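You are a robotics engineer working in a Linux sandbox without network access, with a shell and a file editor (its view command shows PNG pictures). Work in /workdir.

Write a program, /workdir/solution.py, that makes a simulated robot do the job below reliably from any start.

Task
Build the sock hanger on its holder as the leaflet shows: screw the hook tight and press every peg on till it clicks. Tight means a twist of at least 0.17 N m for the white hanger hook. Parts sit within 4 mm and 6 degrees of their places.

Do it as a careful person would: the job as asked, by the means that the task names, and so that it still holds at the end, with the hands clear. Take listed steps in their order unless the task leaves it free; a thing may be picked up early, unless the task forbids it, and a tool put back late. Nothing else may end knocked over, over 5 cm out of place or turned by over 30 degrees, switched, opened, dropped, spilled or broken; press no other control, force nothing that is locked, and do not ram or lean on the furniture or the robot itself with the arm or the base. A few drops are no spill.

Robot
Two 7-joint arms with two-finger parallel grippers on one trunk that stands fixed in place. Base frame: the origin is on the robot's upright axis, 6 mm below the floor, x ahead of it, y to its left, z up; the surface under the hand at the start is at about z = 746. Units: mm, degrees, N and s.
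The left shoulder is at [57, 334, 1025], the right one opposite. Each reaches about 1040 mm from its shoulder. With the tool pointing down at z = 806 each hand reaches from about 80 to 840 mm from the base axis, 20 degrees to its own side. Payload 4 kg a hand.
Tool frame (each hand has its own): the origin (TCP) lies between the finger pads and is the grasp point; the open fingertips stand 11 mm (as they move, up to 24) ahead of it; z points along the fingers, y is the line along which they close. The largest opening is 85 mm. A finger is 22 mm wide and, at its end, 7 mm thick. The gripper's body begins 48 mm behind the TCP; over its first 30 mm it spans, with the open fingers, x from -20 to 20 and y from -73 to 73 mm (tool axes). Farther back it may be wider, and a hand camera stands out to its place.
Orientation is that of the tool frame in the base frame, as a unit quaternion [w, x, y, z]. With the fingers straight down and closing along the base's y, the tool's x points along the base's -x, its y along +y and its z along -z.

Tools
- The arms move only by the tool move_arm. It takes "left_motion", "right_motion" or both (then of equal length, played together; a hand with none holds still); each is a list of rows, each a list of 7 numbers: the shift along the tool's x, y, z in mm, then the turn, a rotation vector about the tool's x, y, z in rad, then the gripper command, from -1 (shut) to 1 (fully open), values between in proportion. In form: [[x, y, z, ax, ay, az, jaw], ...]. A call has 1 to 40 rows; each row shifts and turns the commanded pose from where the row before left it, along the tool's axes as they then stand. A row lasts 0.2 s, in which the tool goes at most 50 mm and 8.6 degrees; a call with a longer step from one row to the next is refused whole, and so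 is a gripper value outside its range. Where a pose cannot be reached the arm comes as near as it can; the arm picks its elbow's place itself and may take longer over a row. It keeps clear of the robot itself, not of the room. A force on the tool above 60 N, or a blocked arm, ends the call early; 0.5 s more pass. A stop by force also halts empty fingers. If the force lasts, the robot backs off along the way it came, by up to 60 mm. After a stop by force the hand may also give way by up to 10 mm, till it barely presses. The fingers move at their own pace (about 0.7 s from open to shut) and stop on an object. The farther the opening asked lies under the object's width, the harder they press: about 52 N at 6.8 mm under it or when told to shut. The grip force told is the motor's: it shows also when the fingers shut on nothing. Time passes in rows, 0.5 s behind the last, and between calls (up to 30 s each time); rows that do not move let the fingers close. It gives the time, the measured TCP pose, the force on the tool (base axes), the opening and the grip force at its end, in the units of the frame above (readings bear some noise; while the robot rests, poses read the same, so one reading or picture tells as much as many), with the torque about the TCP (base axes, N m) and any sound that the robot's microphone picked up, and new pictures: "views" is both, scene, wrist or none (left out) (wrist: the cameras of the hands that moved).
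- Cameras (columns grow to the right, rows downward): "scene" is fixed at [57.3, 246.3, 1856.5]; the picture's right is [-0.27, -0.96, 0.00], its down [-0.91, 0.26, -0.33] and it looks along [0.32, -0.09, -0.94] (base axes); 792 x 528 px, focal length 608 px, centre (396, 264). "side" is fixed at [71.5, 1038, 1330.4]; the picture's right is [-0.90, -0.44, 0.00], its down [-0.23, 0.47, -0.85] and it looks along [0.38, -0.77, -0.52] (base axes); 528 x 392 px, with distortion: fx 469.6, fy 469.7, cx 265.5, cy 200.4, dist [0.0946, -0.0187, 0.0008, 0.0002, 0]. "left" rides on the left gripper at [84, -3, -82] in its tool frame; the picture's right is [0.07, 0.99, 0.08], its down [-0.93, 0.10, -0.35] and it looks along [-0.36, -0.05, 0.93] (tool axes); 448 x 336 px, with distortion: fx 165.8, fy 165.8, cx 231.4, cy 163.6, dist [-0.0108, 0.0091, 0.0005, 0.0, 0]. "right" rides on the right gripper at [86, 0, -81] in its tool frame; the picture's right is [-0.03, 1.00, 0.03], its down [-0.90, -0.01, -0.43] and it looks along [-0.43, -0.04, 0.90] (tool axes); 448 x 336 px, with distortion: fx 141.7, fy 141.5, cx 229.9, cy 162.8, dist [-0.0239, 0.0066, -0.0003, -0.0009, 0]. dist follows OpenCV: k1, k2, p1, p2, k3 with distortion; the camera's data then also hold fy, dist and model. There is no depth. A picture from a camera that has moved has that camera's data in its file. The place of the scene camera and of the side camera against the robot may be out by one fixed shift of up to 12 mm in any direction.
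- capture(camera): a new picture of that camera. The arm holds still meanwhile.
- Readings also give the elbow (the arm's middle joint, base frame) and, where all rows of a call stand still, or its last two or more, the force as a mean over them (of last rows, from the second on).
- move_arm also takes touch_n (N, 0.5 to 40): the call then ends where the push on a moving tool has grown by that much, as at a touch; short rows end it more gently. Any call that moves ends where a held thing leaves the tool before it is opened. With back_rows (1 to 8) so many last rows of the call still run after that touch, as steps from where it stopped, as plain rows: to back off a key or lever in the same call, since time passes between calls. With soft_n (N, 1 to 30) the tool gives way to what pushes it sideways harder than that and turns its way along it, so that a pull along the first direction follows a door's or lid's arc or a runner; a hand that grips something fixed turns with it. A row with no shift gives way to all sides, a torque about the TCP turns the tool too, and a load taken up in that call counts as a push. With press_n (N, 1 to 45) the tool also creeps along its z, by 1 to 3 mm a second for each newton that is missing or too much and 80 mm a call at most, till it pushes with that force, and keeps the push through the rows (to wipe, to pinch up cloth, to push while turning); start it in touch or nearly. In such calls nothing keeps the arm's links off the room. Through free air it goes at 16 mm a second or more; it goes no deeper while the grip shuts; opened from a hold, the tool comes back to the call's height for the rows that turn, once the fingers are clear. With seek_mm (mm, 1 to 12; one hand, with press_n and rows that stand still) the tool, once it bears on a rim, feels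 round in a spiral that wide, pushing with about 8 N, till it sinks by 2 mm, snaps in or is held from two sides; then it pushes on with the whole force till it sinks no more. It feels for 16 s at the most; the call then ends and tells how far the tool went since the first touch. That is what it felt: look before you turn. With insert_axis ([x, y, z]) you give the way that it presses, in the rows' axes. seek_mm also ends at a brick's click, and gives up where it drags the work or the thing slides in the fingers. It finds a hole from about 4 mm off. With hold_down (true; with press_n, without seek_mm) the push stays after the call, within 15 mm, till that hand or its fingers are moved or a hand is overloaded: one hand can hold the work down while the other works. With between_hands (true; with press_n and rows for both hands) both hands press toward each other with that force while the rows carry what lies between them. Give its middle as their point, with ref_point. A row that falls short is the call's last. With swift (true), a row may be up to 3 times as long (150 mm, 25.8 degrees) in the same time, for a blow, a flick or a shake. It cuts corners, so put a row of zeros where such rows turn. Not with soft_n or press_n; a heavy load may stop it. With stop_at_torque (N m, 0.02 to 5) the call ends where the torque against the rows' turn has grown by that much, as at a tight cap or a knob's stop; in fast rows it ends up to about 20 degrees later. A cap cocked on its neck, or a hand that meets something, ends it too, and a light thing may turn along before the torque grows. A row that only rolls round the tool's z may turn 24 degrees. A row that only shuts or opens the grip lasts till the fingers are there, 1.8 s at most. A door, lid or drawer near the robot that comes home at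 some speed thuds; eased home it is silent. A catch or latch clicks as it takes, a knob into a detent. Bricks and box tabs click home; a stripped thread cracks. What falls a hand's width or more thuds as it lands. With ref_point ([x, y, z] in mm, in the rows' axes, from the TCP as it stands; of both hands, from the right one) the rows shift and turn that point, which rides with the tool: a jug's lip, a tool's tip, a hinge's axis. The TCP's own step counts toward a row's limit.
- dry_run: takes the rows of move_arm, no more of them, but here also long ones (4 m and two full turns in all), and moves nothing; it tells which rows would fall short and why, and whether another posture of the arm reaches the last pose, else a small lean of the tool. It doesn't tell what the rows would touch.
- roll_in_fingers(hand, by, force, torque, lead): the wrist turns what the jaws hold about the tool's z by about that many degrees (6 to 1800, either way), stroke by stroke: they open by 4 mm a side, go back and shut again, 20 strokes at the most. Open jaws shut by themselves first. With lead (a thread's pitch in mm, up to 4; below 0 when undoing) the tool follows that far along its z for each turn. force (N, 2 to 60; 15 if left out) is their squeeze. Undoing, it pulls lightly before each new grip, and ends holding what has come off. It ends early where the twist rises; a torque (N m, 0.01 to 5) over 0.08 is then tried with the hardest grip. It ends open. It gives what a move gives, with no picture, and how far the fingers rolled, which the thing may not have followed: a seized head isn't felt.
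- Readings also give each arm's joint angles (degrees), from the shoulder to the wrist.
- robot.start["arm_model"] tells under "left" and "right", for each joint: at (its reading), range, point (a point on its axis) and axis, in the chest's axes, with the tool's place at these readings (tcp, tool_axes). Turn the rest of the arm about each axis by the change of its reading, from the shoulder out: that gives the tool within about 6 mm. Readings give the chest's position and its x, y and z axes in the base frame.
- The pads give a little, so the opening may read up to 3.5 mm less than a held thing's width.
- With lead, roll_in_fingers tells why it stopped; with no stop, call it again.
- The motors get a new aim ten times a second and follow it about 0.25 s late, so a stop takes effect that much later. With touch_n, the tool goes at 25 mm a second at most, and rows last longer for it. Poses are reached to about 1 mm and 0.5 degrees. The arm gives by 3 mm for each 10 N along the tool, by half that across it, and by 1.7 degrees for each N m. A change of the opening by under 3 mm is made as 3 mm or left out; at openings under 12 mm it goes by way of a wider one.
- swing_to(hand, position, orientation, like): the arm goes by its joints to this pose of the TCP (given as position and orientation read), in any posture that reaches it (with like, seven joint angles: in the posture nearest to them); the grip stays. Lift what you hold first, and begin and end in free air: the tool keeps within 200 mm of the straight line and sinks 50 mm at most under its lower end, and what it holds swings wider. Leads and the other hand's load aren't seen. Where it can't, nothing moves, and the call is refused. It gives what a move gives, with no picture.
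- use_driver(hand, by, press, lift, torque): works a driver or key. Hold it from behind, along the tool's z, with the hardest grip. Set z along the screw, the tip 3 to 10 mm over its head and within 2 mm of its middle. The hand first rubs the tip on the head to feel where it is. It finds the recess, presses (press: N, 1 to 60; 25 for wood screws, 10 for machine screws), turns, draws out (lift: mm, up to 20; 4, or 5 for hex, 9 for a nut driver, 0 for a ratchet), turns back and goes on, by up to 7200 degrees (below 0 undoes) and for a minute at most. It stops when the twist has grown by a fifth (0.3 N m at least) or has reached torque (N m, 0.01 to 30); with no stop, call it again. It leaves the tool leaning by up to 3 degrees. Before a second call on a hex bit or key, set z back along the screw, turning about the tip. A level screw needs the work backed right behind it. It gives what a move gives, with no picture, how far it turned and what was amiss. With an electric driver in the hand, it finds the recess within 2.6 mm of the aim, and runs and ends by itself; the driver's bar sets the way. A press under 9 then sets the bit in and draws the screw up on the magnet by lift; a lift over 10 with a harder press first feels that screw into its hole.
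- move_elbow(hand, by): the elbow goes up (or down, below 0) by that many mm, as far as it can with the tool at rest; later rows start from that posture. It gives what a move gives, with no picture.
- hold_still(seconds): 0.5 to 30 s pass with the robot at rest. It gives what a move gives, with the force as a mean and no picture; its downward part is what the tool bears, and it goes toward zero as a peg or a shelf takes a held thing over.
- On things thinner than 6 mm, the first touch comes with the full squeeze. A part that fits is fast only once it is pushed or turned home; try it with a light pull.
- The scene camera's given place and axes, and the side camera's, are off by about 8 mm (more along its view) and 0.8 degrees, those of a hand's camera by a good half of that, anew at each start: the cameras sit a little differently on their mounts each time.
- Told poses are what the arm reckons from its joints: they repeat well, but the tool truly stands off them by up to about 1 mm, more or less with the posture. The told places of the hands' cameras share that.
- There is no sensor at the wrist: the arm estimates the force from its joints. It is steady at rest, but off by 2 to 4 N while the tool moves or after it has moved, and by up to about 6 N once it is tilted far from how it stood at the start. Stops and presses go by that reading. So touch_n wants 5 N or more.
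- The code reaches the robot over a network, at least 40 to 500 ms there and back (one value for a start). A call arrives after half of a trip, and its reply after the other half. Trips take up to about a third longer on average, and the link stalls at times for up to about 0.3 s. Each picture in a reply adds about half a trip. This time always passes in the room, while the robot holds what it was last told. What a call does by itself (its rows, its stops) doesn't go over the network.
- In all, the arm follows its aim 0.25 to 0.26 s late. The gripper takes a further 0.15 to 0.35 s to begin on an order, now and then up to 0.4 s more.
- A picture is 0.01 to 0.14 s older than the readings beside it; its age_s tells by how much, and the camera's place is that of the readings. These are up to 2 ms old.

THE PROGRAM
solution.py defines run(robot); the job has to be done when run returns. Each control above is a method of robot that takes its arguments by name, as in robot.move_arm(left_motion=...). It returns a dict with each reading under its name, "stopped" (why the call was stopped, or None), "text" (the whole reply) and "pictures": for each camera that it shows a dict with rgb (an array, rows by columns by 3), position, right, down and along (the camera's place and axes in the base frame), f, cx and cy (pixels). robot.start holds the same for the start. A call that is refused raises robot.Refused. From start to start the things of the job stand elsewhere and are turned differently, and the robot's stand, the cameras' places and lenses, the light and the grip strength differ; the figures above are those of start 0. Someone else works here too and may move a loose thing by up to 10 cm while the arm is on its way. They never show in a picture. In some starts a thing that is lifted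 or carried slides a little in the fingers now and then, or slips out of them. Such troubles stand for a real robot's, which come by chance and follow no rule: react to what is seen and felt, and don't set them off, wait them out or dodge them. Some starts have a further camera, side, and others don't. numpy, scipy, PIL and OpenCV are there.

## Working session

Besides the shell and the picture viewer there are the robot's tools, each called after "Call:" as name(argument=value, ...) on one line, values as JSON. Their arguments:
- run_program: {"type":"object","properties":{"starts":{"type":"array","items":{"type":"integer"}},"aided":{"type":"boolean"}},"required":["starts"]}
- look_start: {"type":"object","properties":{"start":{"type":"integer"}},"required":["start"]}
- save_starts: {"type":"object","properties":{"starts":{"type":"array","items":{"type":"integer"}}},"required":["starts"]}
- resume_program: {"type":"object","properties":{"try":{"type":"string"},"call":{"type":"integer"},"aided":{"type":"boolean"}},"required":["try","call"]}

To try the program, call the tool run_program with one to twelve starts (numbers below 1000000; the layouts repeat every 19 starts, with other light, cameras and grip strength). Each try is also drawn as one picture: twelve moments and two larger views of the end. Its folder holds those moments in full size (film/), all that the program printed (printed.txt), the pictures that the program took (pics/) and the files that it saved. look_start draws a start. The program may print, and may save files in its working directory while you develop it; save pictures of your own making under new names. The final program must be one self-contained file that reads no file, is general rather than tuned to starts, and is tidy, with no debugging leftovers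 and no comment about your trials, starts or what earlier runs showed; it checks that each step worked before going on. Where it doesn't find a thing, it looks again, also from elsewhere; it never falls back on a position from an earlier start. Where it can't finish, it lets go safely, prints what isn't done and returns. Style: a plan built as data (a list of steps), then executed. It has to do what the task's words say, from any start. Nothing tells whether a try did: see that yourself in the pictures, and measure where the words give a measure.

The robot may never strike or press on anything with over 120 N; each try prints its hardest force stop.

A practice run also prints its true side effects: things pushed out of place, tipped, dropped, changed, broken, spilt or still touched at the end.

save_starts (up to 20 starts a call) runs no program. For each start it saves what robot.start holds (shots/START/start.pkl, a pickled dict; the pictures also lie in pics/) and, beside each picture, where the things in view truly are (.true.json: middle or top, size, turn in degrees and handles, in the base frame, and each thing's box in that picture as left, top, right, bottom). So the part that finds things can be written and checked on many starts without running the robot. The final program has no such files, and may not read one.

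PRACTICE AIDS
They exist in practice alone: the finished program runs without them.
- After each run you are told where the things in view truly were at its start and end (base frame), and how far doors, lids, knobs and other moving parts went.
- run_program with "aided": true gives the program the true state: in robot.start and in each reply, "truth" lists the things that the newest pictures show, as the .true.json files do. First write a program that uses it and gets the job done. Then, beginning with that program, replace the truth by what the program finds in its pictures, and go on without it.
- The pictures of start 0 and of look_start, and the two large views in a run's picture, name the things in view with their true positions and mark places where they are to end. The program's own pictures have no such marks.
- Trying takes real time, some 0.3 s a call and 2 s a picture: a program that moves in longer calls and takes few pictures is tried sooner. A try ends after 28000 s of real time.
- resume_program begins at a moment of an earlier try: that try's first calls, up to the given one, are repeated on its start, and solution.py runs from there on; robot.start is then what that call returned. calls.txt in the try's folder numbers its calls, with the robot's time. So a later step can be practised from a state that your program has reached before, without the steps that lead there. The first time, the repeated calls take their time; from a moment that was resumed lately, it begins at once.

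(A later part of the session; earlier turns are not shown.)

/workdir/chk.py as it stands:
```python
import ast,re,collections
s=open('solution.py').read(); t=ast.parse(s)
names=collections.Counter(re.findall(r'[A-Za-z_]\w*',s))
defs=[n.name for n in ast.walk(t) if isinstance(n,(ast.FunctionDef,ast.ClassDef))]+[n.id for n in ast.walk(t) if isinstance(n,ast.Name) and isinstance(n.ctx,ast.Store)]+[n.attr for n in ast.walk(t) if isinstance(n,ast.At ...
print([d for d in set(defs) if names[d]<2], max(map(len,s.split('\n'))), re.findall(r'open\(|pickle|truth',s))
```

View /workdir/tmp/end0.png

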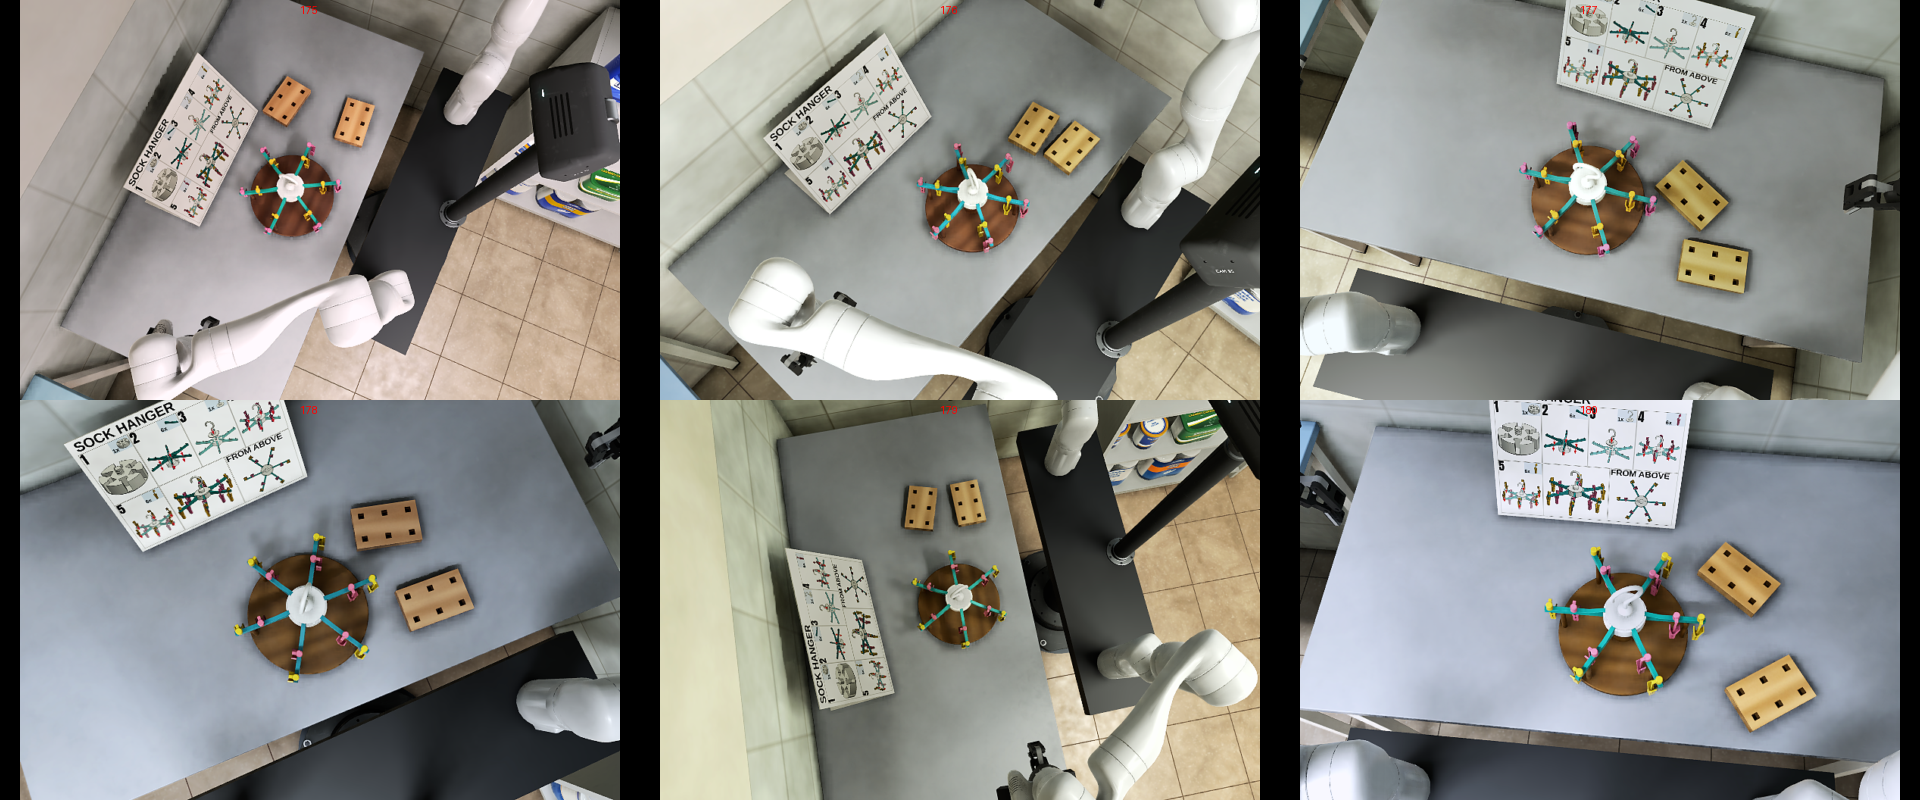

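View /workdir/tmp/end1.png

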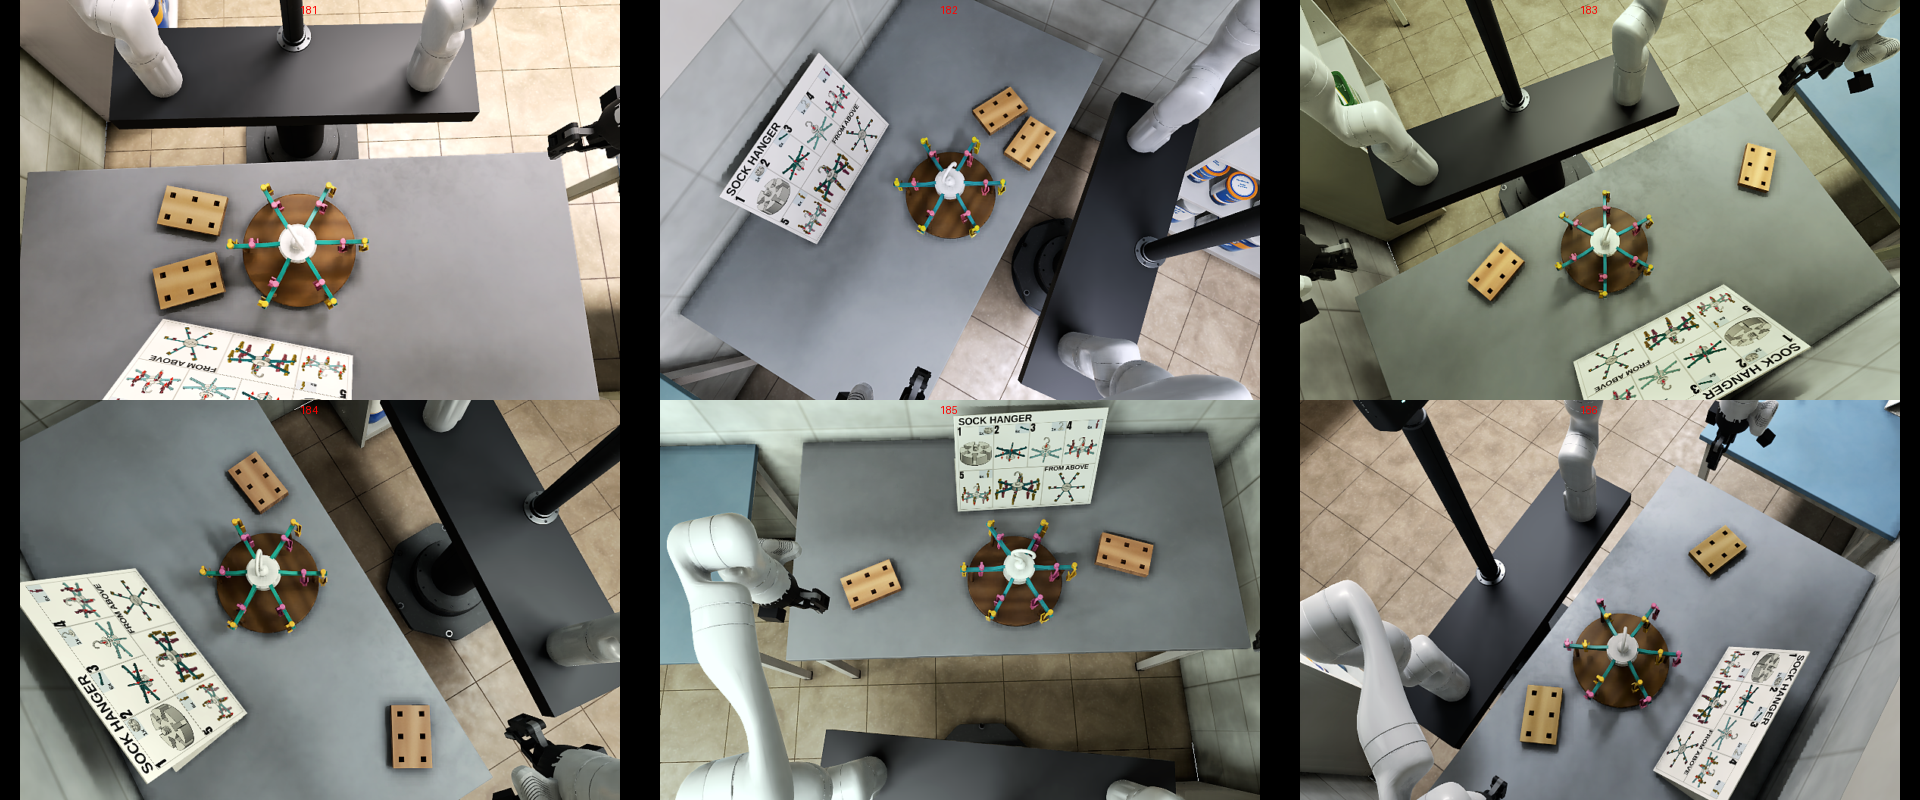

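View /workdir/tmp/end2.png

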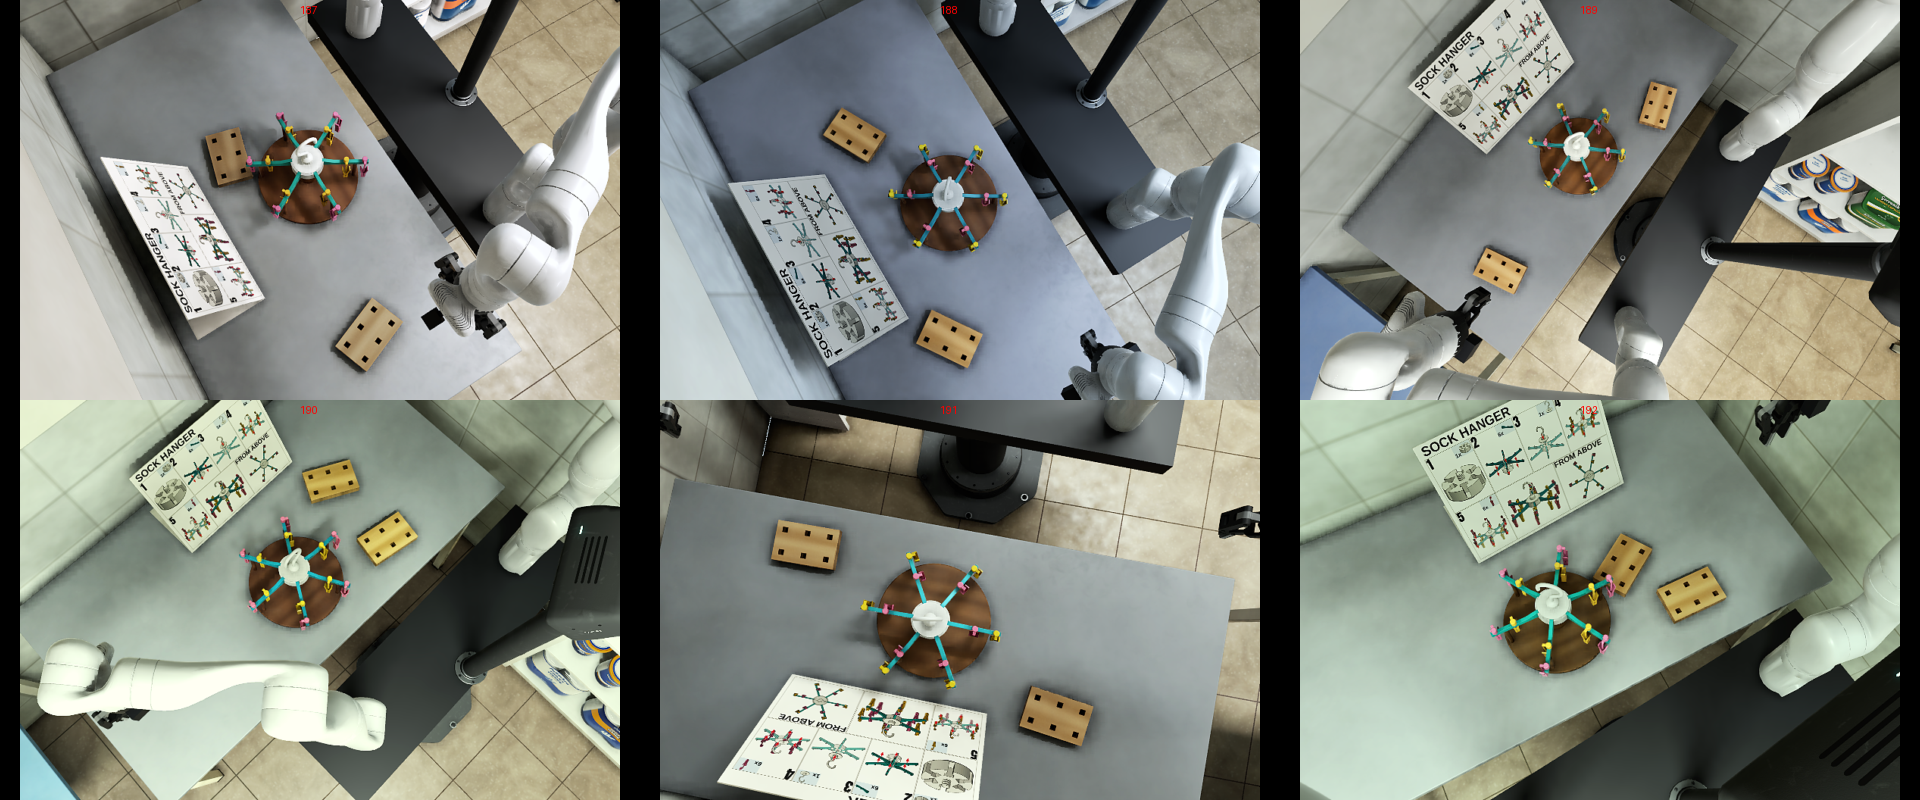

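View /workdir/tmp/end3.png

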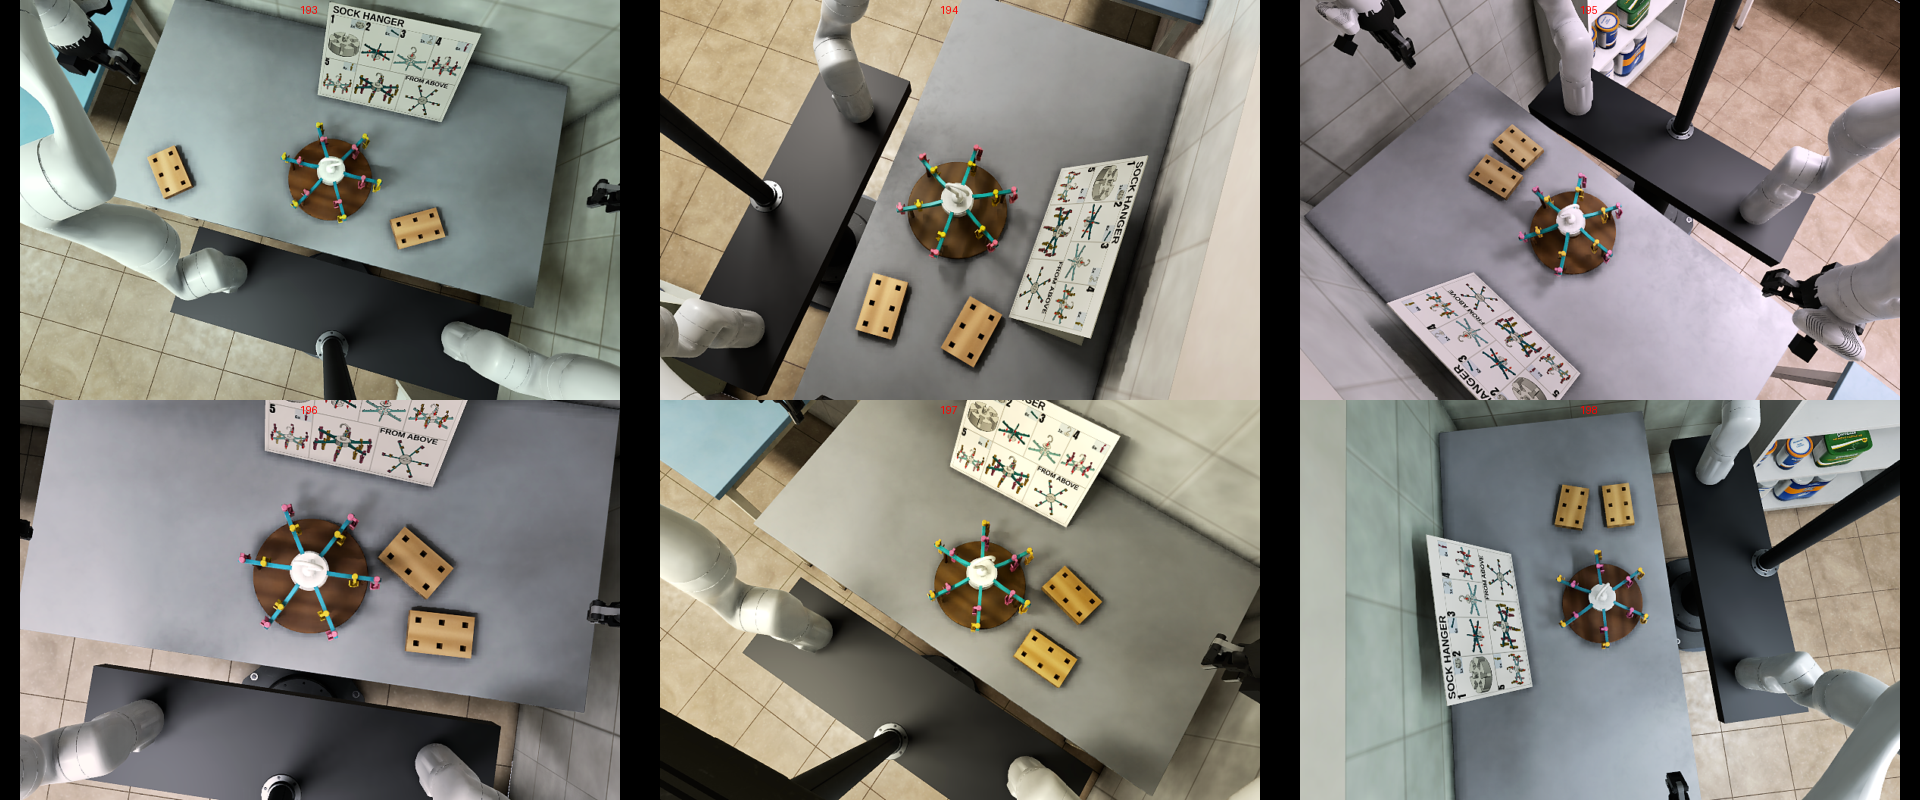

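```bash
cd /workdir && cmp solution.py final_044.py && echo same && python chk.py; cat runs/04[45]_*/printed.txt | cut -c1-130 | sort | uniq -c
```

```text
same
['run'] 138 []
      1 Could not find all parts yet: not found: 1 peg
      1 Could not fit arm 1 yet: the arm did not come out
      1 Could not fit arm 1 yet: the arm or a thing near it is not where it was seen
      1 Could not fit arm 1 yet: the right hand was stopped: stopped (right hand): the held thing left the tool; the commanded pose is now
      1 Could not fit arm 2 yet: the arm or a thing near it is not where it was seen
      3 Could not fit arm 4 yet: the arm or a thing near it is not where it was seen
      1 Could not fit arm 4 yet: the left hand was stopped: stopped in row 4 (left hand): the held thing left the tool; the commanded pose
      1 Could not fit arm 5 yet: the arm holds fast
      2 Could not fit arm 6 yet: the arm or a thing near it is not where it was seen
      1 Could not press on outer peg 1 yet: the left hand was stopped: stopped (left hand): the held thing left the tool; the commanded po
      1 Could not press on outer peg 6 yet: the left hand was stopped: stopped (left hand): the held thing left the tool; the commanded po
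      1 Could not set the hook on the hub yet: the hook is not seen in its seat
     24 The hanger is built.
```

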